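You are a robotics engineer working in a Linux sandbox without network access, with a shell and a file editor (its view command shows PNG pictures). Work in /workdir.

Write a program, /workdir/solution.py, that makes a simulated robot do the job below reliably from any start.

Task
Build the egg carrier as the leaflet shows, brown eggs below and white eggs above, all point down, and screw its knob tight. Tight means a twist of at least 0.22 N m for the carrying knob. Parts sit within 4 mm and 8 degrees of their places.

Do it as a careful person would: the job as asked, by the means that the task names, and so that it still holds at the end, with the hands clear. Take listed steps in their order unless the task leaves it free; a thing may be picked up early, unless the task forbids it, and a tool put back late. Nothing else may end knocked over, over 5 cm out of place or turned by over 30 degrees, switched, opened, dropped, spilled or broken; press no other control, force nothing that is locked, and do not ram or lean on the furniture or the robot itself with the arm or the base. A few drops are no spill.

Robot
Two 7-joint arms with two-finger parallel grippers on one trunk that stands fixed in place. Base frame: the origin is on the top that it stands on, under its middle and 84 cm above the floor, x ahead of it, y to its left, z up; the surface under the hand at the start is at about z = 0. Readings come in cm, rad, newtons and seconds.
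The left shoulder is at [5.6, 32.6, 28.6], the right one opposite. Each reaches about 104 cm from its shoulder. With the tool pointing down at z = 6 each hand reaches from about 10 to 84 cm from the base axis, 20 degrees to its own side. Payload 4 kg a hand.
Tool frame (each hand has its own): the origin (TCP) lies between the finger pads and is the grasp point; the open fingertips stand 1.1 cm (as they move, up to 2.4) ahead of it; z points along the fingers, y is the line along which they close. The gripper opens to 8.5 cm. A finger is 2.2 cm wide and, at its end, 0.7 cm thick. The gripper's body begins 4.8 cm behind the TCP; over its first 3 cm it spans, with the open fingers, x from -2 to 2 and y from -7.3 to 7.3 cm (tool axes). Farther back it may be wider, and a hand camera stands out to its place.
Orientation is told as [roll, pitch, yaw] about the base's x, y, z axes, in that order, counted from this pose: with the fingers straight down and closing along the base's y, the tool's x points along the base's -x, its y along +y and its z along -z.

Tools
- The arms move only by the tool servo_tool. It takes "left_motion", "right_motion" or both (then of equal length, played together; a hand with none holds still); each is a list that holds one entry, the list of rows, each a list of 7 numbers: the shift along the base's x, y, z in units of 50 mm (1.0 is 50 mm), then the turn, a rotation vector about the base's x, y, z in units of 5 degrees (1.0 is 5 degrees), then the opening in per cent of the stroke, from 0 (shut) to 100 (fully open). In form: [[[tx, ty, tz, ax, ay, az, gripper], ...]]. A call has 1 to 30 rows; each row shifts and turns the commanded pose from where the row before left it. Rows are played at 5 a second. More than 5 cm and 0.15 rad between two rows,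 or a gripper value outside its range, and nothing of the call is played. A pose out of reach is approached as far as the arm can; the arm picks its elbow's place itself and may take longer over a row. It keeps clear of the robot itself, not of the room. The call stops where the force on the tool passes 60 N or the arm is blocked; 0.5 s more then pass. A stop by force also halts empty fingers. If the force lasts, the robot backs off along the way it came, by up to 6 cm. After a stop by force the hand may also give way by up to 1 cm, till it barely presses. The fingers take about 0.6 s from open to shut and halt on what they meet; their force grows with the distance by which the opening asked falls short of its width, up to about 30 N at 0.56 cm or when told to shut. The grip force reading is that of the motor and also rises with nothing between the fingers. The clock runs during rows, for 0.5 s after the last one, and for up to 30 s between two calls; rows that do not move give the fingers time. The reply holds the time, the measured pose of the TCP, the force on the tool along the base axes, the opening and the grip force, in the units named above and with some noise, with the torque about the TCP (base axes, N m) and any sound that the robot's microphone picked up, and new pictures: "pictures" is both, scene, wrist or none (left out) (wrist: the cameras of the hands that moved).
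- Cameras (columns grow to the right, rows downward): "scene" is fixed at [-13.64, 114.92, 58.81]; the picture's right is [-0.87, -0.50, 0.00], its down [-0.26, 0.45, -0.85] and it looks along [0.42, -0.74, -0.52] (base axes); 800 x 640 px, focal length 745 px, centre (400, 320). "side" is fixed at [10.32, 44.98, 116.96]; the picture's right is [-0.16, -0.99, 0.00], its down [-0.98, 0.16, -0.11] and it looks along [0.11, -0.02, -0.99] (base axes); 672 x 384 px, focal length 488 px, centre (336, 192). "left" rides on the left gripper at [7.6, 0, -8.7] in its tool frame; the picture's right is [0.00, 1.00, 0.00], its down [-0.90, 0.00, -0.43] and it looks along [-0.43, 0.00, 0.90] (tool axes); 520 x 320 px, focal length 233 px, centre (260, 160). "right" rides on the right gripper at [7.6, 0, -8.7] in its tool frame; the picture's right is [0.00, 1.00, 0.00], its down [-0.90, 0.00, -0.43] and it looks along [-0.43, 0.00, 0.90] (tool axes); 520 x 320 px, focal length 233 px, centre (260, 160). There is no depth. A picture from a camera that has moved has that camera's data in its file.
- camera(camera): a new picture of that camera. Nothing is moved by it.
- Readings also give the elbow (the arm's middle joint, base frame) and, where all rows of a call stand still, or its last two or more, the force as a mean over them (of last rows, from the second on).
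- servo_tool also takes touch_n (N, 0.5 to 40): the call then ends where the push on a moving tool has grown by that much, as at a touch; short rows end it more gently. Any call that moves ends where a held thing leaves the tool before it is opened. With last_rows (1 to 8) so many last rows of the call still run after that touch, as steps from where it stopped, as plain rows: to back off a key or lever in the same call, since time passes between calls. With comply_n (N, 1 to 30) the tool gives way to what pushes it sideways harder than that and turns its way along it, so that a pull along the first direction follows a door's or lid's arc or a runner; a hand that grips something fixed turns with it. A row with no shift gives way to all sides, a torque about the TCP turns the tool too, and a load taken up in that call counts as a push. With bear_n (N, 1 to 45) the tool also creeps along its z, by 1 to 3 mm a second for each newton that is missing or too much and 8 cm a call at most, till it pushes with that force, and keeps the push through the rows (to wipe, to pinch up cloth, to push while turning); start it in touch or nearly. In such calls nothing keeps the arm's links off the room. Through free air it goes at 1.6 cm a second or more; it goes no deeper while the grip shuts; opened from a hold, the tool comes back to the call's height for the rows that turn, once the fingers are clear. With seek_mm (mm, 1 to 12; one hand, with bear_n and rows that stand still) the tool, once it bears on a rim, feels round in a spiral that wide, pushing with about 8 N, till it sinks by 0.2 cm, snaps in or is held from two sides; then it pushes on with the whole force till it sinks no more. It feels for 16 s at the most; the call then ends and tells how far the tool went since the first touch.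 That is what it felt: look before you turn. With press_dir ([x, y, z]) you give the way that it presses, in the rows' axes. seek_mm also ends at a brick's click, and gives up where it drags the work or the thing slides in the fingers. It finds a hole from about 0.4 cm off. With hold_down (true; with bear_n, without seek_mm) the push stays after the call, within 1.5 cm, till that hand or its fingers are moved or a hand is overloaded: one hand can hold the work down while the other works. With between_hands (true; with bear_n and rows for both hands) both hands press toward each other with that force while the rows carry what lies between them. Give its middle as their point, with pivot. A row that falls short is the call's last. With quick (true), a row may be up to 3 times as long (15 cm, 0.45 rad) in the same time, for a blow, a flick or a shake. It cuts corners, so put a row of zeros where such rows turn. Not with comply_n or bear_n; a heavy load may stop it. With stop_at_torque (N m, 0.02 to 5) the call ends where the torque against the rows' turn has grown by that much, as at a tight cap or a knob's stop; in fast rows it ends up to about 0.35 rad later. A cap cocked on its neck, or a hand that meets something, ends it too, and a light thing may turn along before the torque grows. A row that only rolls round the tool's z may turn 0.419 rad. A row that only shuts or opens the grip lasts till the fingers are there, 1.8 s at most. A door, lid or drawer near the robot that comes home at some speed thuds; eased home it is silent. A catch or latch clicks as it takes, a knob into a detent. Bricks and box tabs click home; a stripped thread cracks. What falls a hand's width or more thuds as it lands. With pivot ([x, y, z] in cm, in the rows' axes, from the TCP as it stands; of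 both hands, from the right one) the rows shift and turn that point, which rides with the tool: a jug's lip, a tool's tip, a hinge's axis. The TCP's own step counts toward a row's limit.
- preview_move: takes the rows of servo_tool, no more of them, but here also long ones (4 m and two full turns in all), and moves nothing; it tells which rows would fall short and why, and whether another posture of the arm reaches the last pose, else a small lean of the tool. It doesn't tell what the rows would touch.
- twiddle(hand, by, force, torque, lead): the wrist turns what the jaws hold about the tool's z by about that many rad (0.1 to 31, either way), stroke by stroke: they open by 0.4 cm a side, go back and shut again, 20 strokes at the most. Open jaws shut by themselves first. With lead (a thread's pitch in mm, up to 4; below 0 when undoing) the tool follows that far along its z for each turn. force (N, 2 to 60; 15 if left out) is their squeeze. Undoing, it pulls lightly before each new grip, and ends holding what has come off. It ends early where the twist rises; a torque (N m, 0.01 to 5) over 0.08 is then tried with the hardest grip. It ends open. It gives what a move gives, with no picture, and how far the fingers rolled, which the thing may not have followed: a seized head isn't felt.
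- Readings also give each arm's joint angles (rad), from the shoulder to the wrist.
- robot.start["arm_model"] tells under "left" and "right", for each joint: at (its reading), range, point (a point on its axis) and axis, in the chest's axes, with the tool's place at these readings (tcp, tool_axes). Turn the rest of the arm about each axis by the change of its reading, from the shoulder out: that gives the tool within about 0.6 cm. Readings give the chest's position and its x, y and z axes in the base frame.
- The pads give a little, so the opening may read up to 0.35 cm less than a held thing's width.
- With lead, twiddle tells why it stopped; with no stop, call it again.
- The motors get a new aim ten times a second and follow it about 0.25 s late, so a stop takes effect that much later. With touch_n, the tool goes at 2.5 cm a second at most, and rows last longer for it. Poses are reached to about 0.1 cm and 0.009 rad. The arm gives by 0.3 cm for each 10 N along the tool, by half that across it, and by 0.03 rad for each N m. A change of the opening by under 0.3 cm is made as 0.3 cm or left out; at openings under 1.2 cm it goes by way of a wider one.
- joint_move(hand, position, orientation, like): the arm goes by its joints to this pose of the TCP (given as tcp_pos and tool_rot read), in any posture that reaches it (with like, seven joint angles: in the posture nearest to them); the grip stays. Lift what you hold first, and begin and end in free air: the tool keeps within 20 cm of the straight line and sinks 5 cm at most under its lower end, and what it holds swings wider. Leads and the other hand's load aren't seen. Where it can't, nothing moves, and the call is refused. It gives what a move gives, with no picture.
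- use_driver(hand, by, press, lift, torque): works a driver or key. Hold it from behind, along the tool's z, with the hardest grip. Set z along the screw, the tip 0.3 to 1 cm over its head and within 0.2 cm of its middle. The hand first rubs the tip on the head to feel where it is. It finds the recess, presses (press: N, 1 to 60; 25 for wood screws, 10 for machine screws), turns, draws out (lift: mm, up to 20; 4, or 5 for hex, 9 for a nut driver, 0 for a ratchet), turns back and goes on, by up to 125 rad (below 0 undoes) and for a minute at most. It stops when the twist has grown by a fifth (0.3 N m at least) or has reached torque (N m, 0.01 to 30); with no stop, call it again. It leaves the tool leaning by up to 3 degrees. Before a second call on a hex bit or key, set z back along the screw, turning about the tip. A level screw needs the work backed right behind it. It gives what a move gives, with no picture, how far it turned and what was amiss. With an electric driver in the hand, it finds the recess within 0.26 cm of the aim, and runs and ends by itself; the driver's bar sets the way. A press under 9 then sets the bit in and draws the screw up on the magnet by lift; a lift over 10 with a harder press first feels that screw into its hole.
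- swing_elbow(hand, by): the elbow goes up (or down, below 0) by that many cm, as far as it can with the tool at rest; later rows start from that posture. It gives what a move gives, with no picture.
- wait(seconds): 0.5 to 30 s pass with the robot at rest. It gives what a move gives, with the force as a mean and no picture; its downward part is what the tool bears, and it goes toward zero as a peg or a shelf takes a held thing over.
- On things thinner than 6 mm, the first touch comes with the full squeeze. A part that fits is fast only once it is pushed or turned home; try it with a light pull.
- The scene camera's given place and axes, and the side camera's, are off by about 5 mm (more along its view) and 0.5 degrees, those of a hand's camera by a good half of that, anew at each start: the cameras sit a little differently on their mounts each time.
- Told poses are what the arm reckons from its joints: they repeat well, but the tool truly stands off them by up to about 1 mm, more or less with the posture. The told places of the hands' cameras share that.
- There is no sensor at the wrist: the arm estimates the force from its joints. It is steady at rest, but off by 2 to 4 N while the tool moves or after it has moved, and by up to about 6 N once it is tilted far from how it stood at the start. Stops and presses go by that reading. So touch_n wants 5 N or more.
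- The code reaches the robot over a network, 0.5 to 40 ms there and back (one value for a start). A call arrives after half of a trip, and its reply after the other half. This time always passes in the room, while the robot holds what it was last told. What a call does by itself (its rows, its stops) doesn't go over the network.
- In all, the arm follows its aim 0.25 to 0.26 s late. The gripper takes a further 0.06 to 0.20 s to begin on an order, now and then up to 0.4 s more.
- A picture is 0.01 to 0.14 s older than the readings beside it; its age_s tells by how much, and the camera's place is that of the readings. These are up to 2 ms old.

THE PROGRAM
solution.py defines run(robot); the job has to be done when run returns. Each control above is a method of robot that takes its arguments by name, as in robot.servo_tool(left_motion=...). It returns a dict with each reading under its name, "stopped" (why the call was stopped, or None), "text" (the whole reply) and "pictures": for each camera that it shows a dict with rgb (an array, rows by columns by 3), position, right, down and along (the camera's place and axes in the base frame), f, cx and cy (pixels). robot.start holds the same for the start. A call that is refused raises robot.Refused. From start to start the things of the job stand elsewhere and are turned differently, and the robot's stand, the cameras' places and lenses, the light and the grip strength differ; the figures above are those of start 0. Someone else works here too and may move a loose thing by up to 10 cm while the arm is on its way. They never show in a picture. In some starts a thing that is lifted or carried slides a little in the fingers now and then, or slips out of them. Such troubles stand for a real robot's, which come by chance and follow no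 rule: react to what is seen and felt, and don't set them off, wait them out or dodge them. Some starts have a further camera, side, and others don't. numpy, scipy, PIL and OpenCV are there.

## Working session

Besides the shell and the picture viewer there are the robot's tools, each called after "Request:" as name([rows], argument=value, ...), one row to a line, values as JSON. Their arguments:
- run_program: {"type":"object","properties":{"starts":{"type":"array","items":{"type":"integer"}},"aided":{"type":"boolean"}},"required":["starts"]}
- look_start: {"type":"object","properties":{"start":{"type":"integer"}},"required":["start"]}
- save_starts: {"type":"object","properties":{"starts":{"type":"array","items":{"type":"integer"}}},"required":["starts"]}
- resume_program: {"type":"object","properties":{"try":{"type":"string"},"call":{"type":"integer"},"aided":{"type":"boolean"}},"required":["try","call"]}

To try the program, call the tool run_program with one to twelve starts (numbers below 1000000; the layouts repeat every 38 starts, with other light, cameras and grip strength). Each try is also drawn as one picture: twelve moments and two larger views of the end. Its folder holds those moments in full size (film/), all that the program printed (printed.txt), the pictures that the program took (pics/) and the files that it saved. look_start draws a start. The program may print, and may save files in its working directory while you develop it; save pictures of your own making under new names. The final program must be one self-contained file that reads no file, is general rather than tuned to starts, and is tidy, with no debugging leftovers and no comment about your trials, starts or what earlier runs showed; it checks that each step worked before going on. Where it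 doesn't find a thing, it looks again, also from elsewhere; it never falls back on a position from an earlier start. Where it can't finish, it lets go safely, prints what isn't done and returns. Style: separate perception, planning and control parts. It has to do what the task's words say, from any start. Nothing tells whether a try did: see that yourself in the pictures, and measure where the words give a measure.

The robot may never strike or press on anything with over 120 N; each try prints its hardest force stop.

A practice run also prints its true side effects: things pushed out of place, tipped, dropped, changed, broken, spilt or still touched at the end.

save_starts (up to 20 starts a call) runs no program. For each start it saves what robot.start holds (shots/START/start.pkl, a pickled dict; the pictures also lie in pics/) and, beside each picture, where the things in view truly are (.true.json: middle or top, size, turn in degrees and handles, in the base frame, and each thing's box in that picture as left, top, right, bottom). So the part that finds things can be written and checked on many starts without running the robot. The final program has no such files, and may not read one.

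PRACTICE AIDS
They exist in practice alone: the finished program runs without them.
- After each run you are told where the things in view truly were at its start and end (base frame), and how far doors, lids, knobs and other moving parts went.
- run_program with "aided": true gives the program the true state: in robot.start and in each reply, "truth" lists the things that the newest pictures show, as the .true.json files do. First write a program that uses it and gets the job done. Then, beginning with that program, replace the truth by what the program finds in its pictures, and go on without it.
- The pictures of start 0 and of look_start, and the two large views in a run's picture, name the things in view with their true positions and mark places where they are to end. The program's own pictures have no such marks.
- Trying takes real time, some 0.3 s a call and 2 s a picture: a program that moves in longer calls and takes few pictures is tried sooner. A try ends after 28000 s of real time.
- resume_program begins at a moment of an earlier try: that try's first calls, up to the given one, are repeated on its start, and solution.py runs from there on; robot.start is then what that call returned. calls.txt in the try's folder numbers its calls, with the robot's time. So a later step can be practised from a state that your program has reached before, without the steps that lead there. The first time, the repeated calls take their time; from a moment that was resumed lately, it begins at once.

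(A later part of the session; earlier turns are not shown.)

```bash
cd /workdir && cat src/g_rig.py
```

```text
# =============================================================================
# Control: the robot in the scene
# =============================================================================

LONGEST_SWING = 0.5     # rad, of any joint in one call


class Rig:
    """The two arms in the scene: the left one looks and works, the right one stands aside.  views
    are the pictures taken since a part last moved."""

    def __init__(self, robot):
        self.robot = robot
        self.arm, self.idle = Arm(robot, "left"), Arm(robot, "right")
        self.world, self.views = None, []

    def fixtures(self, arm):
        return CAMERA_MAST + (self.idle if arm is self.arm else self.arm).solids()

    def space(self, arm):
        """Where an arm may travel: clear of all that is known, and above all that may lie about."""
        origin = self.world.kitchen.origin
        height = LOW_LAYER if self.world.stand else MAT_TOP + POST_LENGTH + 1.5
        layer = box(origin + (-35, -70, -5), origin + (45, 33, height))
        return Space(arm.chain, self.world.solids() + self.fixtures(arm) + [layer], shyness=1.7)

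    def planner(self, part, *solids):
        """A planner for the part, which keeps clear of these solids too."""
        return Planner(self.world, self.arm.chain, self.arm.q, self.fixtures(self.arm) + list(solids), part)

    def room(self, *without):
        """What may hide the given parts from the hand camera."""
        held = [] if self.arm.held is None else self.arm.held.moved(self.arm.p, self.arm.R).solids()
        return Obstacles(self.world.solids(without) + held)

    def travel(self, postures, arm=None):
        """Takes an arm to the first of the postures that it can get to.  Returns its number, or None."""
        arm = arm or self.arm
        space = self.space(arm)
        for number, q in enumerate(postures):
            for _ in range(4):
                before, way = arm.q, route(space, arm.body(), arm.q, q)
                if way is not None and all(self._swing(arm, space, stop) for stop in way):
                    return number
                log('  no way', way and len(way), arm.q, q)  # DEV
                if arm.stopped or joint_distance(arm.q, before) < 0.02:
                    break
        return None

    def _swing(self, arm, space, goal):
        """One straight joint motion, in pieces so short that the robot has no cause for a way of its
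        own.  Each piece has to be still free from where the elbow has settled."""
        pieces = 1 + int(np.abs(goal - arm.q).max() / LONGEST_SWING)
        for q in np.linspace(arm.q, goal, pieces + 1)[1:]:
            gaps = space.gaps_along(arm.q, q, arm.body())
            if gaps.min() < min(gaps[0], gaps[-1], 0.4) - 0.3:
                log('    way closed', gaps.min(), gaps[0], gaps[-1])  # DEV
                return False
            try:
                if not arm.swing(q):
                    return False
            except self.robot.Refused:
                log('    refused', arm.q, q)  # DEV
                if not self._glide(arm, space, q):
                    return False
        return True

    @staticmethod
    def _glide(arm, space, q):
        """A piece that the robot refuses to make by the joints is made by the tool's poses."""
        poses = list(zip(*arm.chain.frames(np.linspace(arm.q, q, 2 * len(joint_line(arm.q, q)))[1:])[:2]))
        _, gap, slack = space.follow(arm.q[None], [(p[None], R[None]) for p, R in poses])
        return gap[0] > 0.6 and slack[0] > 0.03 and arm.play(poses)

    def rest(self, arm):
        return self.travel(plan_rest(self.space(arm), arm.q, arm.body()), arm) is not None

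    def snap(self):
        arm = self.arm
        view = View(arm.picture(), arm.mount, self.fixtures(arm) + arm.solids()[:-2], arm.width)
        self.views = self.views[-23:] + [view]
        print(json.dumps(dict(n=CLOCK[2], call=CLOCK[1], q=arm.q.tolist(), p=arm.p.tolist(), R=arm.R.tolist(), width=arm.width, held=arm.held and (arm.held.kind, arm.held.p.tolist(), arm.held.R.tolist()), truth=[(t['name'], t['centre'], t['tilt'], t['yaw']) for t in TRUTH])), file=open('snaps.txt', 'a'))  # DEV
        return view

    def look_at(self, targets, distance, times=1, steepest=90):
        """Takes pictures of the target points from about that far, each from a new side."""
        arm, views = self.arm, []
        room = Obstacles(self.world.solids() + self.fixtures(arm) + column(arm.chain))
        for _ in range(times):
            postures = plan_look(self.space(arm), arm.q, arm.body(), room, targets, distance, steepest, self.views)
            if self.travel(postures) is not None:
                views.append(self.snap())
        return views

    def look_round(self, parts, distance, times, steepest=60):
        """Takes pictures of the parts from several sides."""
        sides = np.vstack([circle(1.0, 0.35, 6), UP])
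        points = [part.p + sides * ((min(part.shape.radius, 5) + 0.3) * (X + Y) + part.drop() * UP) for part in parts]
        return self.look_at(np.vstack(points), distance, times, steepest)


class Scout:
    """Looks for parts, and keeps the rig's world true to what it sees."""

    def __init__(self, rig):
        self.rig = rig

    def survey(self):
        """Finds the tray, the stand and the loose parts, and learns how the hand camera sits."""
        rig = self.rig
        rig.world = World(self._first_sight())
        rig.rest(rig.idle)
        for _ in range(3):
            self._sweep()
            if self._find_fixtures():
                break
        else:
            raise Stuck("the tray or the stand wasn't found")
        world = rig.world
        calibrate(world, rig.views, FAR_REACHES)
        rig.look_at(world.stand.at(np.vstack([circle(5.0, 0.6, 6), [(0, 0, 8), (0, 0, 14), (0, 0, 19)]])), 24, 2)
        for group in SEARCH_GROUPS:
            self._search(group)
            calibrate(world, rig.views, (0.4, 0.25, 0.15))
        log('mount', rig.arm.mount * (1, 1, 1, 57, 57, 57), 'missing', [k for k in set(BILL) if world.missing(k)])  # DEV
        for part in world.parts(): log('   ', tell(part), support(part, rig.views, world.room(part)))  # DEV
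        self.find(BILL)

    def _first_sight(self):
        """Roughly where the tray is, from the pictures at the start or, with the hand moved, from new ones."""
        rig, finds = self.rig, []
        pictures = rig.robot.start["pictures"]
        for aside in (12, -24, 12):
            views = [View(picture, np.zeros(6)) for picture in pictures.values()]
            trays = zip(map(find_tray, views), views)
            finds += [(support(tray, [view], Obstacles([])), tray) for tray, view in trays if tray]
            log('tray', [(round(float(s), 2), t.p) for s, t in finds])  # DEV
            if any(score > 0.3 for score, _ in finds):
                break
            rig.arm.line(rig.arm.p + aside * Y - 3 * X, touch_n=10)
            pictures = rig.robot.camera(camera="scene")["pictures"]
        if not finds:
            raise Stuck("the egg tray wasn't found")
        return max(finds, key=lambda find: find[0])[1]

    def _sweep(self):
        """Looks over the whole counter, there and back."""
        world = self.rig.world
        spots = world.spots(4.0) + 2 * UP
        for middle in (-4, -26, -50, -72, -72, -50, -26, -4):
            self.rig.look_at(spots[np.abs(spots[:, 1] - world.tray.p[1] - middle) < 15], 33)

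    def _find_fixtures(self):
        rig, room = self.rig, Obstacles([])
        tray = best_place("tray", rig.views, room, patch(rig.world.tray.p * (1, 1, 0) + MAT_TOP * UP, 5.6, 0.7))
        if tray:
            rig.world = world = World(tray)
            stand = best_place("stand", rig.views, world.room(), patch(world.kitchen.origin + MAT_TOP * UP, 7, 0.7))
            log('fixtures', tray.p, support(tray, rig.views, room), stand and (stand.p, support(stand, rig.views, world.room())))  # DEV
            world.stand = stand if stand and support(stand, rig.views, world.room()) > 0.2 else None
        return rig.world.stand is not None

    def _search(self, group, area=None):
        """Finds the group's missing parts in the views, with closer looks at what is in doubt."""
        rig = self.rig
        if any(map(rig.world.missing, group[0])):
            for doubt in detect(group, rig.views, rig.world, area)[:3]:
                if rig.world.missing(doubt.kind):
                    log('doubt', tell(doubt), support(doubt, rig.views, rig.world.room()))  # DEV
                    close = rig.look_round([doubt], 18 + doubt.shape.radius, 3)
                    if close:
                        detect(group, close, rig.world, (doubt.p, 3.0), lenience=0.08)

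    def find(self, kinds, near=None):
        """Looks for the missing parts of these kinds: round a place, if one is given, then everywhere."""
        rig, world = self.rig, self.rig.world
        rig.views = []
        for area in ([] if near is None else [(near, 13.0), (near, 22.0)]) + [None, None]:
            if not any(map(world.missing, kinds)):
                break
            if area:
                spots = world.spots(3.0, area) + 2 * UP
                if not len(spots) or not rig.look_at(spots, 13 + area[1], 3):
                    continue
            else:
                self._sweep()
            self.follow(world.tray, rig.views, far=True)
            self.drop_stale(world.loose, rig.views)
            known = list(world.loose)  # DEV
            for group in SEARCH_GROUPS:
                self._search(group, area)
            log('found', area and area[1], [tell(part) for part in world.loose if part not in known], 'missing', [k for k in set(BILL) if world.missing(k)])  # DEV

    def follow(self, base, views, far=False):
        """Notes where the views show the tray or the stand to be, with all that rides on it."""
        group = self.rig.world.riding_on(base)
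        solids = self.rig.room(*group).solids
        for part, pose in zip(group, slid(group, views, solids) or far and moved_away(group, views, solids) or ()):
            part.take_pose(pose)

    def sees_stand(self, view):
        """Whether the picture leaves it likely that the stand is still in its place."""
        group = self.rig.world.riding_on(self.rig.world.stand)
        log('  stand', group_presence(group, [view], self.rig.room(*group).solids))  # DEV
        return group_presence(group, [view], self.rig.room(*group).solids) > LIKELY

    def recheck_stand(self):
        """Measures the stand's place anew, from above its post's height.  Returns how far it has moved."""
        rig, world = self.rig, self.rig.world
        stand, before, world.stand = world.stand, world.stand.p, None
        try:
            views = rig.look_at(stand.at(np.vstack([circle(11.0, 0.6, 8), circle(5.0, 10.0, 4)])), 34, 3)
        finally:
            world.stand = stand
        if views:
            self.follow(stand, views, far=True)
        return stand.p - before

    def drop_stale(self, parts, views):
        """Forgets those of the parts that the views show to be gone, and returns them."""
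        gone = [part for part in parts if presence(part, views, self.rig.room(part), 1.0) < GONE]
        for part in gone:
            log('  GONE', tell(part), presence(part, views, self.rig.room(part), 1.0))  # DEV
            self.rig.world.forget(part)
        return gone

    def examine(self, part):
        """Measures a loose part anew, from close by."""
        rig, room = self.rig, self.rig.room(part)
        views = rig.look_round([part], 16 + part.shape.radius, 3)
        if views:
            seen = measure(part, views, room, rig.world)
            log('  examined', tell(seen), 'was', part.p, part.lean, 'presence', presence(seen, views, room), 'misfit', misfit(seen, views, room))  # DEV
            if presence(seen, views, room) < THERE:
                rig.world.forget(part)
                raise Lost(part.p)
            part.take_pose(seen)

    def inspect_tier(self):
        """Looks at the uppermost plate's eggs from several sides, and closer at those in doubt.
        Returns each one that doesn't sit well, with how it was seen: None if it is gone."""
        rig, world = self.rig, self.rig.world
        tier = world.tier()
        views = rig.look_round(tier[1:], 21, 4, steepest=40) or rig.views
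        world.turn_round_post(tier, turn_on_post(tier, views, [rig.room(part) for part in tier]))

        def faults(share):
            eggs = in_holes(tier, views, [rig.room(part) for part in tier])
            return [(egg, seen) for egg, seen in zip(tier[1:], eggs) if not sits_well(seen, egg, share)]

        doubtful = faults(0.9)
        for egg, _ in doubtful:
            views = views + rig.look_round([egg], 17, 3, steepest=35)
        return doubtful and faults(1.05)
```

```bash
cd /workdir && cat src/d3_track.py; grep -n "def settle\|def rest\|def drop\|def floor\|def over_plate\|def seat" src/*.py
```

```text
# =============================================================================
# Perception: keeping track of known parts
# =============================================================================

TRACKING_REACHES = (0.5, 0.3, 0.15, 0.1)
THERE, LIKELY, GONE = 0.42, 0.3, 0.2    # presences: a part is seen, may well be there, or is missing
TOLERANCE, TOLERANCE_DEGREES = 0.4, 8.0


def presence(part, views, room, blur=0.5):
    """From 0 to 1: how much of the outline that should be in sight is there.  One half if little should."""
    agreed, count = total_tally(part, views, room, blur).sum(-1)
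    return (agreed + 2) / (count + 4)


def alike(part, other, shift=0.55, degrees=12):
    """Whether two poses differ by no more than a single picture may err."""
    return length(part.p - other.p) < shift and angle(part.axis, other.axis) < degrees


def blended(known, seen):
    """The known pose, moved a little toward one from a single picture, which errs more."""
    return known.shifted(0.3 * (seen.p - known.p))


def locate(part, view, room, world):
    """The part, with what a single picture adds to its known pose; None if it isn't there."""
    start, spread = settled(part, world, 3) or (part, FREE_SPREAD)
    seen = fit(start, np.minimum(spread, (0.4, 0.4, 0.04, 0.03, 0.03, 0.15)), [view], room, TRACKING_REACHES)
    log('  locate', tell(seen), 'moved', seen.p - part.p, 'presence', presence(seen, [view], room))  # DEV
    if presence(seen, [view], room) <= THERE:
        return None
    return blended(part, seen) if alike(part, seen) else seen


def group_rooms(group, solids):
    """What may hide each part of a group: the solids, and the rest of the group."""
    return [Obstacles(solids + [s for other in group if other is not part for s in other.solids()]) for part in group]


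def group_presence(group, views, solids):
    rooms = group_rooms(group, solids)
    agreed, count = sum(total_tally(part, views, room) for part, room in zip(group, rooms)).sum(-1)
    return (agreed + 2) / (count + 4)


def slid(group, views, solids):
    """The tray or the stand and its riders, moved a little as one to where the views show them; None if they don't."""
    spread = np.array([0.3, 0.3, 1e-3, 1e-4, 1e-4, 0.02 if group[0].kind == "tray" else 1e-4])
    seen = adjust(group, [spread], views, group_rooms(group, solids), TRACKING_REACHES)
    log('  slid', group[0].kind, seen[0].p, 'by', seen[0].p - group[0].p, 'presence', group_presence(seen, views, solids))  # DEV
    return seen if group_presence(seen, views, solids) > THERE else None


def moved_away(group, views, solids):
    """As slid, for a group that may be a hand's width away.  Its uppermost wide part gives it away."""
    lead = [part for part in group if part.shape.radius > 5][-1]
    found = best_place(lead.kind, views, Obstacles(solids), patch(lead.p - lead.drop() * UP, 11, 0.7))
    return found and slid([part.shifted((found.p - lead.p) * (1, 1, 0)) for part in group], views, solids)


def squeezed(held, square):
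    """A part, given in the tool frame, after the fingers have centred it and, if so, set it square."""
    if square:
        across = unit(held.axis * (1, 0, 1))
        held = Part(held.kind, held.p, held.R @ upright_to(across @ held.R))
    return held.shifted(-held.p[1] * Y)


def in_hand(held, p, R, view, room):
    """How the picture shows a held part to lie in the fingers of a tool at p, R; None if it doesn't.
    A small part shows its lean and its distance poorly, so only a clear change counts for it."""
    part, closing = held.moved(p, R), R @ Y
    along = unit(part.axis - (part.axis @ closing) * closing + 1e-3 * R[:, 2])
    frame = np.stack([np.cross(closing, along), closing, along], 1)
    vague = not part.shape.hole_ring
    turning = np.array([0.3, 0.06, 0.3, 0.1 if part.is_egg else 0.02, 0.15, 0.3])
    sliding = turning * (1, 1, 1, 0.01, 0.01, 0.01) if vague else turning

    def fitted(start, spread, reaches=FAR_REACHES):
        return adjust([start], [spread], [view], [room], reaches, frame=frame)[0]

    def cost(pose):
        return misfit(pose, [view], room) + 0.002 * angle(pose.axis, part.axis)

    seen = kept = fitted(part, sliding, NEAR_REACHES)
    if cost(kept) > 0.35:
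        pads = p + R @ (0, 0, 1.2)
        slides = [fitted(part.shifted(-by * UP), sliding) for by in (0.6, 1.2)]
        swings = [fitted(part.turned(turn(by * closing), pads), turning) for by in (0, -0.25, 0.25, -0.6, 0.6)]
        seen = min([kept] + slides + swings, key=cost)
    log('  in hand', tell(seen), 'slid', (seen.p - part.p) @ R, np.degrees(turn_between(part.R, seen.R) @ frame), 'presence', presence(seen, [view], room), 'misfit', cost(seen), cost(kept))  # DEV
    if presence(seen, [view], room) < LIKELY:
        return None
    slight = alike(part, seen, 1.0, 25) if part.is_spacer else alike(part, seen, 0.65, 7)
    if vague and cost(kept) - cost(seen) < (0.32 if slight else 0.12):
        seen = blended(part, kept)
    else: log('  taken as seen')  # DEV
    return seen.seen_from(p, R)


def turn_on_post(parts, views, rooms):
    """By how many degrees the first part, with the others on it, has turned round the post."""
    spread = np.array([0.04, 0.04, 0.05, 0.04, 0.04, 0.25])
    fits = [adjust([part.turned(spin(start), parts[0].p) for part in parts], [spread], views, rooms, FAR_REACHES)
            for start in (0, -18, 18)]
    misfits = [np.mean([misfit(part, views, room) for part, room in zip(poses, rooms)]) for poses in fits]
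    best = fits[np.argmin(misfits + np.array([0, 0.03, 0.03]))][0]
    log('  on post', tell(best), 'misfits', np.array(misfits))  # DEV
    return (best.hole_turn - parts[0].hole_turn + 30) % 60 - 30


def in_holes(tier, views, rooms):
    """The eggs of a full plate as the views show them, each swivelled in its hole; None where none sits."""
    seats = adjust(tier, [np.array([0.2, 0.2, 0.1, 0.04, 0.04, 0.25])], views, rooms, TRACKING_REACHES)
    eggs, swivel = [], np.array([0.008, 0.008, 0.2, 0.2, 0.2, 1e-3])
    for seat, room in zip(seats[1:], rooms[1:]):
        goal = tier[1 + len(eggs)]  # DEV
        egg, = adjust([Part(seat.kind, seat.p)], [swivel], views, [room], NEAR_REACHES + (0.1,), pivot=EGG_SWIVEL)
        log('  in hole', tell(egg), 'off', egg.p - goal.p, 'presence', presence(egg, views, room), len(views))  # DEV
        eggs.append(egg if presence(egg, views, room) > THERE else None)
    return eggs


def as_built(goal, views, room):
    """The part as the views show it in or near its place in the carrier, or None if it isn't there."""
    spread = np.array([0.25, 0.25, 0.3, 0.2, 0.2, 0.2] if goal.is_egg else [0.05, 0.05, 0.3, 0.04, 0.04, 0.2])
    seen = fit(goal, spread, views, room, TRACKING_REACHES)
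    log('  built', tell(seen), 'off', seen.p - goal.p, 'presence', presence(seen, views, room), len(views))  # DEV
    return seen if presence(seen, views, room) > THERE else None


def sits_well(seen, goal, share):
    """Whether a part, if it was seen at all, uses no more than this share of the tolerance of its place."""
    if seen is None:
        return False
    askew = max(seen.lean, abs(seen.hole_turn) if goal.shape.hole_ring else 0)
    return length(seen.p - goal.p) < share * TOLERANCE and askew < share * TOLERANCE_DEGREES
src/a_log.py:16:def restore(job):  # DEV
src/b_parts.py:167:    def drop(self):
src/b_parts.py:285:    def floor(self, points, reach=0.0):
src/b_parts.py:321:    def over_plate(self, part):
src/d2_find.py:23:def resting_turns(kind):
src/d2_find.py:78:def settled(part, world, leeway=10):
src/g_rig.py:75:    def rest(self, arm):
src/g_rig.py:219:    def drop_stale(self, parts, views):
```

```bash
cd /workdir && sed -n 95,349p src/b_parts.py
```

```text
}
TRAY_HALF = (12.2, 9.2, 1.0)
TRAY_HOLES = np.array([(x, y, 1.0) for x in (-9, -3, 3, 9) for y in (-6, 0, 6)], float)
EGG_WAIST = 0.3         # the widest ring lies this far above an egg's middle
EGG_SEAT = 1.2          # an egg's middle above the hole that it sits in
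EGG_SWIVEL = -0.45      # and the point of its axis about which it can swivel there
EGG_LYING = 80          # degrees by which a lying egg leans
KNOB_THREAD = 0.74      # the knob is screwed down by this much
UPPER_EGGS_TOP = 13.5   # above the middle of the stand's foot
MAT_TOP = 1.4
LOW_LAYER = 7.5         # no loose part reaches higher
HOLES_HEADING = 90      # the leaflet has a hole of each plate and of the lid in this direction
BILL = ["short spacer", "plate", *["brown egg"] * 6, "long spacer", "plate", *["white egg"] * 6,
        "long spacer", "lid", "knob"]       # in the order of the leaflet's steps


@dataclass(eq=False)
class Part:
    """A thing of the job; the third column of R is its axis, up when it is the right way up."""
    kind: str
    p: np.ndarray
    R: np.ndarray = field(default_factory=lambda: np.eye(3))

    @property
    def shape(self):
        return SHAPES[self.kind]

    @property
    def axis(self):
        return self.R[:, 2]

    @property
    def lean(self):
        return angle(self.axis, UP)

    @property
    def is_egg(self):
        return self.kind.endswith("egg")

    @property
    def is_spacer(self):
        return self.kind.endswith("spacer")

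    @property
    def hole_turn(self):
        """By how many degrees its holes stand off the leaflet's direction."""
        return (np.degrees(np.arctan2(self.R[1, 0], self.R[0, 0])) - HOLES_HEADING + 30) % 60 - 30

    def at(self, local):
        return self.p + np.asarray(local, float) @ self.R.T

    def moved(self, p, R):
        """This part, given in the frame p, R, as seen from the base."""
        return Part(self.kind, p + R @ self.p, R @ self.R)

    def seen_from(self, p, R):
        return Part(self.kind, (self.p - p) @ R, R.T @ self.R)

    def shifted(self, by):
        return Part(self.kind, self.p + by, self.R)

    def turned(self, R, pivot):
        return Part(self.kind, pivot + R @ (self.p - pivot), R @ self.R)

    def take_pose(self, other):
        self.p, self.R = other.p, other.R

    def holes(self):
        if self.kind == "tray":
            return self.at(TRAY_HOLES)
        return self.at(circle(self.shape.hole_ring, self.shape.drums[0][2], 6))

    def drop(self):
        """How far its lowest point lies under its middle."""
        r, z = np.array(self.shape.profile).T
        return np.max(r * length(self.axis[:2]) - z * self.axis[2])

    def solids(self, berth=0.0):
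        if self.is_egg:
            half = self.shape.radius, self.shape.radius, self.shape.half_height - 0.05
            return [Solid("egg", self.at(0.12 * UP), half, self.R, berth)]
        if self.kind == "tray":
            return [Solid("box", self.p, TRAY_HALF, self.R, berth)]
        return [Solid("drum", self.at((a + b) / 2 * UP), (r, r, (b - a) / 2), self.R, berth)
                for r, a, b in self.shape.drums]

    def balls(self):
        """Balls (x, y, z, radius) that outline the part."""
        if self.is_egg:
            local = [(0, 0, EGG_WAIST, self.shape.radius), (0, 0, 1.0, 1.85), (0, 0, -0.6, 1.9), (0, 0, -1.35, 1.5)]
        else:
            local = [(x, y, z, 0.0) for r, a, b in self.shape.drums for z in np.linspace(a, b, 1 + round(b - a))
                     for x, y, _ in circle(r, n=max(8, round(5 * r)))]
            local += [(x, y, z, 0.3) for r, a, _ in self.shape.drums for ring in np.arange(2.0, r - 0.5, 1.6)
                      for x, y, z in circle(ring, a + 0.3, round(3.5 * ring))]
        local = np.array(local, float)
        return np.hstack([self.at(local[:, :3]), local[:, 3:]])


class Kitchen:
    """The fixed furnishing round the mat.  The robot stands somewhere along the counter, so
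    all of it is laid out from the place of the egg tray, which the cameras give."""

    def __init__(self, tray):
        self.origin = tray.p * (1, 1, 0) - (6.0, 19.3, 0)
        self.mat = self._box((-9.0, -57.5, 0), (21.0, 29.5, MAT_TOP))
        self.counter = self._box((-35, -170, -10), (45, 31.5, 0))
        slope = turn(np.radians(28) * Y)
        self.leaflet = Solid("box", self.origin + (31.4, -19.8, 13.5), (0.5, 21.0, 15.6), slope, 0.15)
        self.behind_leaflet = [self._box((25.5, -41, 0), (45, 1, 3))]
        self.pegs = [self._post(16.4, y, 0.35, 2.5, 0.15) for y in (-22.5, -16.5, -10.5)]
        self.clutter = [
            self._post(34.3, 11.8, 5.95, 17.5, 0.15),                 # canister
            self._post(26.0, -52.0, 3.7, 24.0, 0.6),                  # washing-up liquid
            self._post(33.0, -46.5, 4.8, 29.5, 0.6),                  # spray bottle
            self._post(23.8, -67.2, 6.25, 15.6, 0.1),                 # jug
            self._box((20.5, -63, 0), (27, -58.3, 15.6), 0.3),        # its spout
            self._box((-7.5, -99, 0), (17.7, -72.4, 10.4), 0.1),      # pan
            self._box((20, -130, 0), (45, -72, 22), 1.0),             # colander and tubs
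            self._box((30, -72, 0), (45, -50, 32), 1.0),              # bottles
        ]
        self.walls = [
            self._box((13.7, -10.5, 46.5), (45, 46, 140), 1.6),   # shelf with the dish rack
            self._box((15.5, -115, 45.5), (45, -10, 140), 1.6),   # spice shelves
            self._box((28, -13, 36), (45, -7, 47), 1.0),          # shelf brackets
            self._box((44, -200, -10), (60, 200, 140), 1.5),      # back wall
            self._box((19.5, 44.5, -84), (45, 160, 140), 1.5),    # side wall
        ]

    def _box(self, low, high, berth=0.0):
        return box(self.origin + low, self.origin + high, berth)

    def _post(self, x, y, radius, height, berth):
        return bar(self.origin + (x, y, 0), self.origin + (x, y, height), radius, berth)

    def solids(self):
        return [self.mat, self.counter, self.leaflet] + self.pegs + self.clutter + self.walls


class Obstacles:
    """Distances to a set of solids."""

    def __init__(self, solids):
        self.solids = list(solids)
        middles = np.array([s.p for s in self.solids]).reshape(-1, 3)
        spans = np.array([np.abs(s.R) @ s.half + s.berth for s in self.solids]).reshape(-1, 3)
        self.low, self.high = middles - spans, middles + spans

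    def clearance(self, centres, radii, limit=3.0):
        """The least gap, up to the limit, of each of n groups of balls (n, m, 3)."""
        gaps = np.full(len(centres), limit)
        if not len(centres):
            return gaps
        reach = np.broadcast_to(radii, centres.shape[1:2]) + limit
        low, high = (centres - reach[:, None]).min(1), (centres + reach[:, None]).max(1)
        near = ((low[:, None] < self.high) & (high[:, None] > self.low)).all(2)
        for k in np.flatnonzero(near.any(0)):
            rows, solid = near[:, k], self.solids[k]
            gaps[rows] = np.minimum(gaps[rows], (solid.distance(centres[rows]) - radii).min(1) - solid.berth)
        return gaps

    def hide(self, points, eye):
        """Which of the points cannot be seen from the eye."""
        hidden = np.zeros(len(points), bool)
        if len(points) and self.solids:
            middle = points.mean(0)
            way, spread = unit(eye - middle), length(points - middle).max()
            offset, size = (self.low + self.high) / 2 - middle, length(self.high - self.low) / 2 + spread
            along = np.clip(offset @ way, 0, length(eye - middle))
            for k in np.flatnonzero(length(offset - along[:, None] * way) < size):
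                hidden |= self.solids[k].chord(points, eye) > 0.35
        return hidden


class World:
    """What is known of the scene: the fixtures, the loose parts and the parts built in."""

    def __init__(self, tray):
        self.tray, self.kitchen, self.stand = tray, Kitchen(tray), None
        self.loose, self.built = [], []

    def parts(self):
        return [part for part in (self.tray, self.stand, *self.built, *self.loose) if part]

    def solids(self, without=()):
        return self.kitchen.solids() + [s for part in self.parts() if part not in without for s in part.solids()]

    def room(self, *without):
        return Obstacles(self.solids(without))

    def floor(self, points, reach=0.0):
        """Height of the highest surface that could bear a thing within the reach of these points."""
        height = np.zeros(np.shape(points)[:-1])
        for base in [self.kitchen.mat] + [part.solids()[0] for part in (self.tray, self.stand) if part]:
            level = np.asarray(points) * (1, 1, 0) + base.p[2] * UP
            height = np.where(base.distance(level) < reach, np.maximum(height, base.p[2] + base.half[2]), height)
        return height

    def holes(self):
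        """The holes in which an egg can sit."""
        return np.vstack([part.holes() for part in (self.tray, *self.built) if part.kind in ("tray", "plate")])

    @property
    def post_top(self):
        return self.stand.at(self.stand.shape.profile[-1][1] * UP)[2]

    def next_on_post(self, kind):
        """The pose in which a part comes to lie on the stack."""
        stacked = [part for part in (self.stand, *self.built) if not part.is_egg]
        height = stacked[-1].p[2] + stacked[-1].shape.half_height + SHAPES[kind].half_height
        return Part(kind, self.stand.p * (1, 1, 0) + height * UP, spin(HOLES_HEADING))

    def full_carrier(self):
        """The room that the carrier takes up once both of its plates are filled."""
        return bar(self.stand.p, self.stand.p + UPPER_EGGS_TOP * UP, SHAPES["plate"].radius, 0.2)

    def tier(self):
        """The uppermost plate and what has been built in since."""
        return self.built[max(k for k, part in enumerate(self.built) if part.kind == "plate"):]

    def riding_on(self, base):
        """The tray or the stand, and the parts that would move with it."""
        if base is self.stand:
            return [base] + self.built
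        return [base] + [part for part in self.loose if length(base.holes() + EGG_SEAT * UP - part.p).min() < 1.0]

    def over_plate(self, part):
        return part.is_egg and any(other.kind == "plate" and length(other.p - part.p) < 6.5 for other in self.built)

    def turn_round_post(self, parts, degrees):
        for part in parts:
            part.take_pose(part.turned(spin(degrees), self.stand.p))

    def forget(self, part):
        self.loose, self.built = ([other for other in parts if other is not part] for parts in (self.loose, self.built))

    def on_post(self, part):
        return not part.is_egg and length((part.p - self.stand.p)[:2]) < 0.8 and part.lean < 15

    def in_carrier(self, part):
        return self.on_post(part) or self.over_plate(part)

    def missing(self, kind):
        return BILL.count(kind) - sum(part.kind == kind for part in self.parts())

    def spots(self, pitch, area=None):
        """Points on the counter and the mat that the furnishing leaves free: all round the job, or
        within an area given by its middle and radius."""
        x, y = grid(np.arange(-28, 38, pitch), np.arange(-68, 32, pitch))
        points = self.kitchen.origin + np.stack([x, y, 0 * x], 1)
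        if area is not None:
            points = points[length((points - area[0])[:, :2]) < area[1]]
        points[:, 2] = self.floor(points)
        furnishing = Obstacles(self.kitchen.clutter + [self.kitchen.leaflet] + self.kitchen.behind_leaflet)
        return points[furnishing.clearance(points[:, None] + UP, np.zeros(1)) > 0]
```

```bash
cd /workdir && cat src/h_hand.py
```

```text
# =============================================================================
# Control: picking up and putting down
# =============================================================================

TIGHT, KNOB_TORQUE = 0.3, 0.45      # N m: the least twist that counts, and the one asked for
KNOB_LEAD = 1.25                    # mm a turn
POST_SHOULDER = 1.8                 # the post widens this far under its top


class Handler:
    """Picks parts up and puts them down.  stroke is the grasp to which the hand has come down, if any."""

    def __init__(self, rig, scout):
        self.rig, self.scout, self.arm = rig, scout, rig.arm
        self.stroke = None

    def withdraw(self):
        """Goes straight up to where the hand came down from; an empty hand opens first."""
        arm, grasp = self.arm, self.stroke
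        if grasp:
            if arm.held is None and arm.asked < grasp.opening - 0.3:
                arm.fingers(grasp.opening)
            for _ in range(3):
                if arm.line(arm.aim[0] * (1, 1, 0) + (grasp.p[2] + grasp.rise) * UP, step=1.5):
                    break
            self.stroke = None

    def pick(self, part, grasps):
        """Lifts a loose part by one of the grasps.  Tells whether the arm got to one."""
        if not self._take_hold(part, grasps):
            return False
        self.withdraw()
        return True

    def put(self, target):
        """Sets the held part down in the target pose.  Tells whether it let go of it there."""
        self.stroke = grasp = self._hover(target)
        if grasp is None:
            return False
        self.arm.line(grasp.p + (grasp.rise - 0.7) * UP, grasp.R, step=0.7)
        done = self._thread(grasp, target) if self.rig.world.on_post(target) else self._set_down(grasp, target)
        if done:
            self.arm.release(grasp.opening)
            self.rig.views = []
        self.withdraw()
        return done

    def put_aside(self):
        """Sets the held part down where it can be taken anew, and returns its pose there."""
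        arm = self.arm
        stage = self.rig.planner(arm.held.moved(arm.p, arm.R)).refuge(Grips.of(arm.held, arm.width))
        log('  aside', stage and tell(stage))  # DEV
        if stage and self.put(stage):
            return stage
        raise Lost(self._put_anywhere())

    def tighten(self, knob):
        """Screws down the knob that stands on the post's thread, with a new hold wherever the hand is
        stopped short.  Tells whether it got tight."""
        rig, arm = self.rig, self.arm
        for _ in range(3):
            if not self._take_hold(knob, rig.planner(knob).from_above()):
                break
            arm.lower(0.25, 0.25, step=0.15, touch=6)
            log('  knob on', arm.p - knob.p, arm.q)  # DEV
            twist = arm.twiddle(KNOB_TORQUE, KNOB_LEAD)
            self.withdraw()
            if twist >= TIGHT:
                return True
            knob.p[2] = (as_built(knob, [rig.snap()], rig.room()) or knob).p[2]
            rig.world.built.append(knob)
        return False

    def turn_back(self, tier):
        """Turns a plate to the leaflet's direction by one of its eggs, which stays in its hole."""
        for egg in tier[1:]:
            if self._take_hold(egg, self.rig.planner(egg).in_place()):
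                self.rig.world.built.append(egg)
                self._turn_round_post(tier, -tier[0].hole_turn)
                self.arm.release(self.stroke.opening)
                self.withdraw()
                return

    def _take_hold(self, part, grasps):
        """Comes down on a part and grips it.  Tells whether the arm got to one of the grasps."""
        rig, arm, world = self.rig, self.arm, self.rig.world
        number = rig.travel(grasp.q for grasp in grasps)
        if number is None:
            return False
        planned, view = replace(part), rig.snap()
        if part in world.riding_on(world.tray):
            self.scout.follow(world.tray, [view])
        seen = locate(part, view, rig.room(part), world)
        neighbours = [other for other in world.loose if other is not part and length(other.p - part.p) < 11]
        if self.scout.drop_stale(neighbours, [view]):
            raise Lost(part.p)
        world.forget(part)
        if seen is None:
            raise Lost(part.p)
        self.stroke = grasp = grasps[number].following(planned, seen)
        arm.asked = grasp.opening
        arm.line(grasp.p + (grasp.rise - 1) * UP, grasp.R)
        if arm.lower(grasp.rise - 1, 2.5, step=0.35) > 0.2:
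            raise Lost(part.p)
        still = locate(seen, rig.snap(), rig.room(), world)
        if still is None or not alike(still, seen) or not arm.grip(seen, grasp.width):
            log('  MISSED', arm.width)  # DEV
            raise Lost(seen.p)
        log('  gripped', arm.width, 'tool lean', angle(arm.R[:, 2], -UP), 'q', arm.q)  # DEV
        arm.held, rig.views = squeezed(seen.seen_from(arm.p, arm.R), not part.is_egg), []
        return True

    def _put_anywhere(self):
        """Sets the held part down on a free spot, however it lies in the fingers.  Returns the spot."""
        rig, arm = self.rig, self.arm
        spot = rig.planner(arm.held).free_spots()[0]
        R = tool_axes(*grid(np.arange(0, 360, 30), np.arange(-60, 61, 15)))
        depth = -(carried(arm.body(), 0 * R[:, 0], R)[..., 2] - arm.body()[:, 3]).min(1)
        p = spot - (R @ arm.held.p) * (1, 1, 0) + (LOW_LAYER + 1.5 + depth[:, None]) * UP
        askew = np.abs(angle(R @ arm.held.axis, UP) - EGG_LYING * arm.held.is_egg)
        rig.travel(good_postures(rig.space(arm), arm.q, p, R, depth + R[:, 2] @ arm.held.p + askew / 30, arm.body()))
        lowest = (carried(arm.body(), arm.p[None], arm.R[None])[0, :, 2] - arm.body()[:, 3]).min()
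        drop = lowest - rig.world.floor(arm.p)
        self.stroke = Grasp(arm.p - drop * UP, arm.R, arm.q, drop, arm.width, arm.width + 1.5)
        arm.lower(drop + 1.0, 2.5)
        arm.release(self.stroke.opening)
        self.withdraw()
        return arm.p

    def _see_held(self, view):
        """Notes how the held part lies in the fingers.  Tells whether the picture shows that."""
        arm = self.arm
        held = in_hand(arm.held, arm.p, arm.R, view, self.rig.world.room())
        arm.held = held or arm.held
        return held is not None

    def _hover(self, target):
        """Brings the held part over the target.  Returns the grasp that sets it there, or None."""
        rig, arm, world = self.rig, self.arm, self.rig.world
        for _ in range(4):
            grasps = list(rig.planner(target).reach(target, Grips.of(arm.held, arm.width), True).grasps())
            number = rig.travel(grasp.q for grasp in grasps)
            if number is None:
                log('  no grasp at target', len(grasps))  # DEV
                return None
            planned, view = grasps[number], rig.snap()
            goal = arm.held.moved(planned.p, planned.R)
            if not self._see_held(view) or (world.in_carrier(target) and not self.scout.sees_stand(view)):
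                return None
            if world.over_plate(target):
                tier = world.tier()
                turned = turn_on_post(tier, [view], [rig.room(part) for part in tier])
                world.turn_round_post(tier + [target, goal], turned)
            grasp = planned.following(arm.held.moved(planned.p, planned.R), goal, bool(target.shape.hole_ring))
            if grasp.near(planned):
                break
        log('  hover tool lean', angle(grasp.R[:, 2], -UP), 'q', arm.q)  # DEV
        return grasp

    def _set_down(self, grasp, target):
        """Lowers the part into a hole or onto the mat.  An egg turns its plate to the leaflet's direction."""
        arm, world = self.arm, self.rig.world
        left = arm.lower(arm.aim[0][2] - grasp.p[2], 1.3, step=0.2, touch=6)
        if not world.over_plate(target):
            return left < 1.0
        if left < 0.35:
            self._turn_round_post(world.tier() + [target], -world.tier()[0].hole_turn)
        return left < 0.35

    def _turn_round_post(self, parts, degrees):
        """Turns the hand, and these parts with it, round the post, as far as the arm has room for that."""
        rig, arm = self.rig, self.arm
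        space = Space(arm.chain, rig.world.solids(rig.world.built + [rig.world.stand]) + rig.fixtures(arm))
        (p, R), post, q, poses = arm.aim, rig.world.stand.p, arm.q[None], []
        steps = round(abs(degrees) / 1.5)
        for Q in spin(np.arange(1, steps + 1) * degrees / max(steps, 1)) if steps else ():
            pose = post + Q @ (p - post), Q @ R
            q, gap, slack = space.follow(q, [pose])
            gap = np.minimum(gap, space.hand_gap(pose[0][None], pose[1][None], hand_body(arm.width)))
            if gap[0] < 0.4 or slack[0] < 0.03:
                break
            poses.append(pose)
        if poses:
            arm.play(poses, touch_n=8)
            log('  turned', degrees, 'got', np.degrees(turn_between(R, arm.aim[1])[2]))  # DEV
            rig.world.turn_round_post(parts, np.degrees(turn_between(R, arm.aim[1])[2]))

    def _enter(self, height):
        """Lowers the held part onto the post till the tool is at that height, feeling for the hole where
        it sticks.  A tool that has strayed far in that has the part beside the post."""
        arm, start = self.arm, self.arm.p
        for _ in range(3):
            if arm.p[2] < height + 0.1 or arm.lower(arm.aim[0][2] - height, 4.0, touch=6) < 0.1:
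                return True
            arm.seek()
            if length((arm.p - start)[:2]) > 0.75:
                log('  STRAYED', arm.p - start)  # DEV
                return False
        return arm.p[2] < height + 0.1

    def _thread(self, grasp, target):
        """Slides the part down the post onto the stack, its holes in the leaflet's direction."""
        arm, seat = self.arm, grasp.p[2]
        if not self._enter(seat + max(grasp.rise - OVER_POST - POST_SHOULDER - 0.5, 0.22)):
            return False
        if arm.p[2] > seat + 0.8:
            arm.line(arm.aim[0] * (1, 1, 0) + (seat + 0.6) * UP, step=0.8, comply_n=3)
        held = arm.held.moved(arm.p, arm.R)
        on_post = Part(held.kind, target.p * (1, 1, 0) + held.p * UP, upright_to(held.axis).T @ held.R)
        part = as_built(on_post, [self.rig.snap()], self.rig.world.room())
        if part:
            seat = arm.p[2] - np.clip(part.p[2] - target.p[2], -0.3, 2.0)
            if target.shape.hole_ring:
                self._turn_round_post([], -part.hole_turn)
        left = arm.lower(arm.aim[0][2] - seat + 0.8, 2.5, step=0.15, touch=6)
        log('  seated', left - 0.8, 'tool off plan', arm.p - grasp.p)  # DEV
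        return 0 < left < 1.35
```

```bash
cd /workdir && cat src/d2_find.py
```

```text
# =============================================================================
# Perception: finding and measuring the parts
# =============================================================================

FREE_SPREAD = np.array([0.8, 0.8, 0.3, 0.3, 0.3, 0.3])
RESTING_SPREAD = np.array([0.6, 0.6, 0.02, 0.003, 0.003, 0.3])
FAR_REACHES, NEAR_REACHES = (0.9, 0.6, 0.4, 0.25, 0.15), (0.3, 0.15, 0.1)
SEARCH_BATCH = 2500    # spots that are rated at a time
DARK = 0.68            # a shade between those of the knob and of a white egg
SEARCH_GROUPS = (      # the kinds, largest first; the pitch of the search; the support that leaves no doubt
    (("plate", "lid"), 0.7, 0.5),
    (("brown egg", "white egg"), 0.5, 0.45),
    (("knob", "long spacer", "short spacer"), 0.4, 0.55),
)


def patch(middle, reach, pitch):
    """A level square of points."""
    x, y = grid(*[np.arange(-reach, reach + 1e-6, pitch)] * 2)
    return middle + np.stack([x, y, 0 * x], 1)


def resting_turns(kind):
    """The orientations in which a kind of part may rest, as finely as the search needs them."""
    if kind in ("tray", "stand"):
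        return [np.eye(3)]
    if SHAPES[kind].hole_ring:
        return list(spin(np.arange(0, 60, 12)))
    leans = {"knob": ((90, 10), (180, 1)), "long spacer": ((90, 16), (50, 12))}.get(kind, ((90, 12),))
    turns = [spin(360 * k / n) @ turn(np.radians(lean) * Y) for lean, n in leans for k in range(n)]
    return [np.eye(3)] + [R for R in turns if kind == "knob" or R[:, 2] @ (0.01, 1, 3) > 0]


def place_scores(kind, views, seen, centres, turns, tolerance):
    """How well the views that see them bear out a kind's outline, for each turn at each of its centres."""
    tallies = np.zeros((2, *centres.shape[:2], 6))
    for view, rows in zip(views, seen):
        for k, R in enumerate(turns if rows.any() else ()):
            trace = view.traces(kind, centres[k, rows], R, 0.4 + 0.16 * SHAPES[kind].radius)
            tallies[:, k, rows] += tally(view, kind, trace, np.clip(tolerance * np.median(trace.scale), 1, 8))
    return all_round(tallies)


def likely_places(kind, views, room, spots, tolerance):
    """Yields the parts, resting on the spots, whose outlines the views show best within the tolerance."""
    shape = SHAPES[kind]
    size = max(shape.radius, 0.75 * shape.half_height) if shape.radius < 3 else 0.6 * shape.radius
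    middles = spots + (2.2 if kind in ("tray", "stand") else min(1.5, shape.half_height)) * UP
    seen = np.array([view.sees(middles, room) for view in views])
    ends = np.vstack([0 * UP, circle(1.7, n=8 if kind == "long spacer" else 0)])[:, None]
    hinted = kind == "tray" or np.array([view.hints(kind, middles + ends, size).any(0) for view in views])
    keep = (seen & hinted).sum(0) >= np.maximum(0.45 * seen.sum(0), 1)
    spots, seen, turns = spots[keep], seen[:, keep], np.array(resting_turns(kind))
    centres = np.array([spots + Part(kind, UP, R).drop() * UP for R in turns])
    score = np.zeros(centres.shape[:2])
    for batch in np.array_split(np.arange(len(spots)), 1 + len(spots) // SEARCH_BATCH):
        score[:, batch] = place_scores(kind, views, seen[:, batch], centres[:, batch], turns, tolerance)
    while score.size and score.max() > 0.28:
        k, best = np.unravel_index(np.argmax(score), score.shape)
        yield Part(kind, centres[k, best], turns[k])
        alike = (np.abs(turns[:, :, 2] @ turns[k, :, 2]) > 0.75) | (shape.radius > 2)
        score[np.ix_(alike, length(spots - spots[best]) < 0.7 * shape.radius + 0.5)] = 0


def fit(part, spread, views, room, reaches):
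    return adjust([part], [spread], views, [room], reaches)[0]


def misfit(part, views, room):
    """From 0 to 1: how far the edges in the pictures lie off the part's outline."""
    traces = [(view, trace) for view in views for trace in [view.trace(part, room)] if len(trace.points)]
    if not traces:
        return 1.0
    miss, weight = np.hstack([view.edges(part.kind, trace, 2.5) for view, trace in traces])
    return 1 - np.mean(weight / (1 + (miss / 0.8) ** 2))


def settled(part, world, leeway=10):
    """The part in the resting pose next to its own, and how far it may be off that; None if none is near."""
    axis = part.axis
    if part.is_egg:
        seats = world.holes() + EGG_SEAT * UP
        seat = seats[np.argmin(length(seats - part.p))]
        if length(seat - part.p) < 1.0:
            spread = np.array([0.15, 0.15, 0.05, 0.3, 0.3, 0.3])
            upright = Part(part.kind, part.p * (1, 1, 0) + seat * UP)
            return (upright, spread * (1, 1, 1, 0.03, 0.03, 1)) if part.lean < 1.5 * leeway else (part, spread)
    if min(part.lean, 180 - part.lean) < leeway:
        axis = UP * np.sign(axis[2])
    elif not part.is_egg:
        if abs(part.lean - 90) > leeway:
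            return None
        axis = unit(axis * (1, 1, 0))
    rested = Part(part.kind, part.p.copy(), upright_to(axis) @ upright_to(part.axis).T @ part.R)
    levels = [world.floor(part.p, reach) + rested.drop() for reach in (-0.5, 0, part.shape.radius)]
    rested.p[2] = min(levels, key=lambda level: abs(level - part.p[2]))
    if abs(rested.p[2] - part.p[2]) > min(0.06 * leeway, 0.6):
        return None
    rolls = part.is_egg and abs(axis[2]) < 1
    return rested, np.array([0.6, 0.6, 0.08, 0.2, 0.2, 0.2]) if rolls else RESTING_SPREAD


def measure(part, views, room, world, reaches=FAR_REACHES):
    """The pose, near the given one, that fits the views best; a resting pose if it fits nearly as well as any."""
    free = fit(part, FREE_SPREAD, views, room, reaches)
    if part.is_egg and free.lean > 30:
        ends = [fit(replace(free, R=R), FREE_SPREAD, views, room, reaches) for R in (free.R, free.R @ upright_to(-UP))]
        free = part = min(ends, key=lambda egg: misfit(egg, views, room))
    rests = [fit(*rest, views, room, rounds) for start, rounds in ((part, reaches), (free, NEAR_REACHES))
             for rest in [settled(start, world, 18)] if rest]
    return min([free] + rests, key=lambda pose: misfit(pose, views, room) + 0.06 * (pose is free))


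def overlap(a, b):
    """How deep two parts reach into each other."""
    balls = np.vstack([a.balls(), [*a.p, 0.5]])
    return -Obstacles(b.solids()).clearance(balls[None, :, :3], balls[:, 3])[0]


def too_dark(part, views, room):
    """Whether what fits as a white egg is a dark thing, which may have much the same outline and greys."""
    shades = [view.shade(part) for view in views if view.sees(part.p[None], room)[0]]
    return part.kind == "white egg" and bool(shades) and np.median(shades) < DARK


def detect(group, views, world, area=None, lenience=0.0):
    """Looks for the group's missing parts in the views, on the spots of the area (a middle and a
    radius), and adds them to the world.  Returns the finds that remain in doubt, the likeliest first."""
    kinds, pitch, sure = group
    room, spots, doubts = world.room(), world.spots(pitch, area), []
    for taken in [room] + [view.cover for view in views[:1]]:
        spots = spots[taken.clearance(spots[:, None] + 1.3 * UP, np.zeros(1)) > 0.5]

    def apart(part):
        return all(overlap(part, other) < 0.5 for other in world.parts() if other is not world.tray)

    for kind in kinds:
        places = spots.copy()
        if kind.endswith("egg"):
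            seats = world.holes() + (EGG_SEAT - SHAPES[kind].half_height) * UP
            places = np.vstack([spots[spots[:, 2] <= MAT_TOP], seats])
        elif SHAPES[kind].hole_ring:
            places[:, 2] = world.floor(spots, 3.0)
        guesses = filter(apart, likely_places(kind, views, room, places, 0.6 * pitch))
        for _ in range(world.missing(kind) + 6):
            guess = world.missing(kind) and next(guesses, None)
            if guess:
                part = measure(guess, views, world.room(), world)
                score = 0.0 if too_dark(part, views, world.room()) else support(part, views, world.room())
                if score > sure + 0.1 and apart(part):
                    world.loose.append(part)
                else:
                    doubts.append((score, part))
    remaining = []
    for score, part in sorted(doubts, key=lambda doubt: -doubt[0]):
        if world.missing(part.kind) and apart(part) and score > 0.3:
            if support(part, views, world.room()) > sure - lenience:
                world.loose.append(part)
            elif all(other.kind != part.kind or length(other.p - part.p) > 1.5 for other in remaining):
                remaining.append(part)
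    return [part for part in remaining if world.missing(part.kind) and apart(part)]


def best_place(kind, views, room, spots):
    """The tray or the stand on one of the spots, or None."""
    spread = RESTING_SPREAD * (3, 3, 1, 1, 1, 0.01)
    guesses = islice(likely_places(kind, views, room, spots, 0.5), 3)
    found = [fit(guess, spread, views, room, FAR_REACHES) for guess in guesses]
    return max(found, key=lambda part: support(part, views, room), default=None)


def find_tray(view):
    """The egg tray, which is the largest orange thing in a picture of the counter, or None."""
    orange = cv2.morphologyEx(view.colour("tray").astype(np.uint8), cv2.MORPH_OPEN, np.ones((5, 5), np.uint8))
    if orange.sum() < 500:
        return None
    ray = view.axes @ [*(np.median(np.argwhere(orange), 0)[::-1] - view.centre) / view.f, 1]
    middle = view.eye + ray * (MAT_TOP + TRAY_HALF[2] - view.eye[2]) / ray[2]
    return best_place("tray", [view], Obstacles([]), patch(middle - TRAY_HALF[2] * UP, 11, 0.7))


def calibrate(world, views, reaches):
    """Fits the cameras' mounts and all parts at once, with the parts that rest on something kept on it."""
    parts = [part for part in world.parts() if part not in world.built]
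    fixed = RESTING_SPREAD * (1, 1, 1, 0.3, 0.3, 0.03)
    starts = [(settled(part, world, 5) or (part, FREE_SPREAD)) if part in world.loose else (part, fixed)
              for part in parts]
    mounts = list({id(view.mount): view.mount for view in views}.values())
    fitted = adjust(*zip(*starts), views, [world.room(part) for part in parts], reaches, mounts)
    for part, pose in zip(parts, fitted):
        part.take_pose(pose)
    world.kitchen = Kitchen(world.tray)
```

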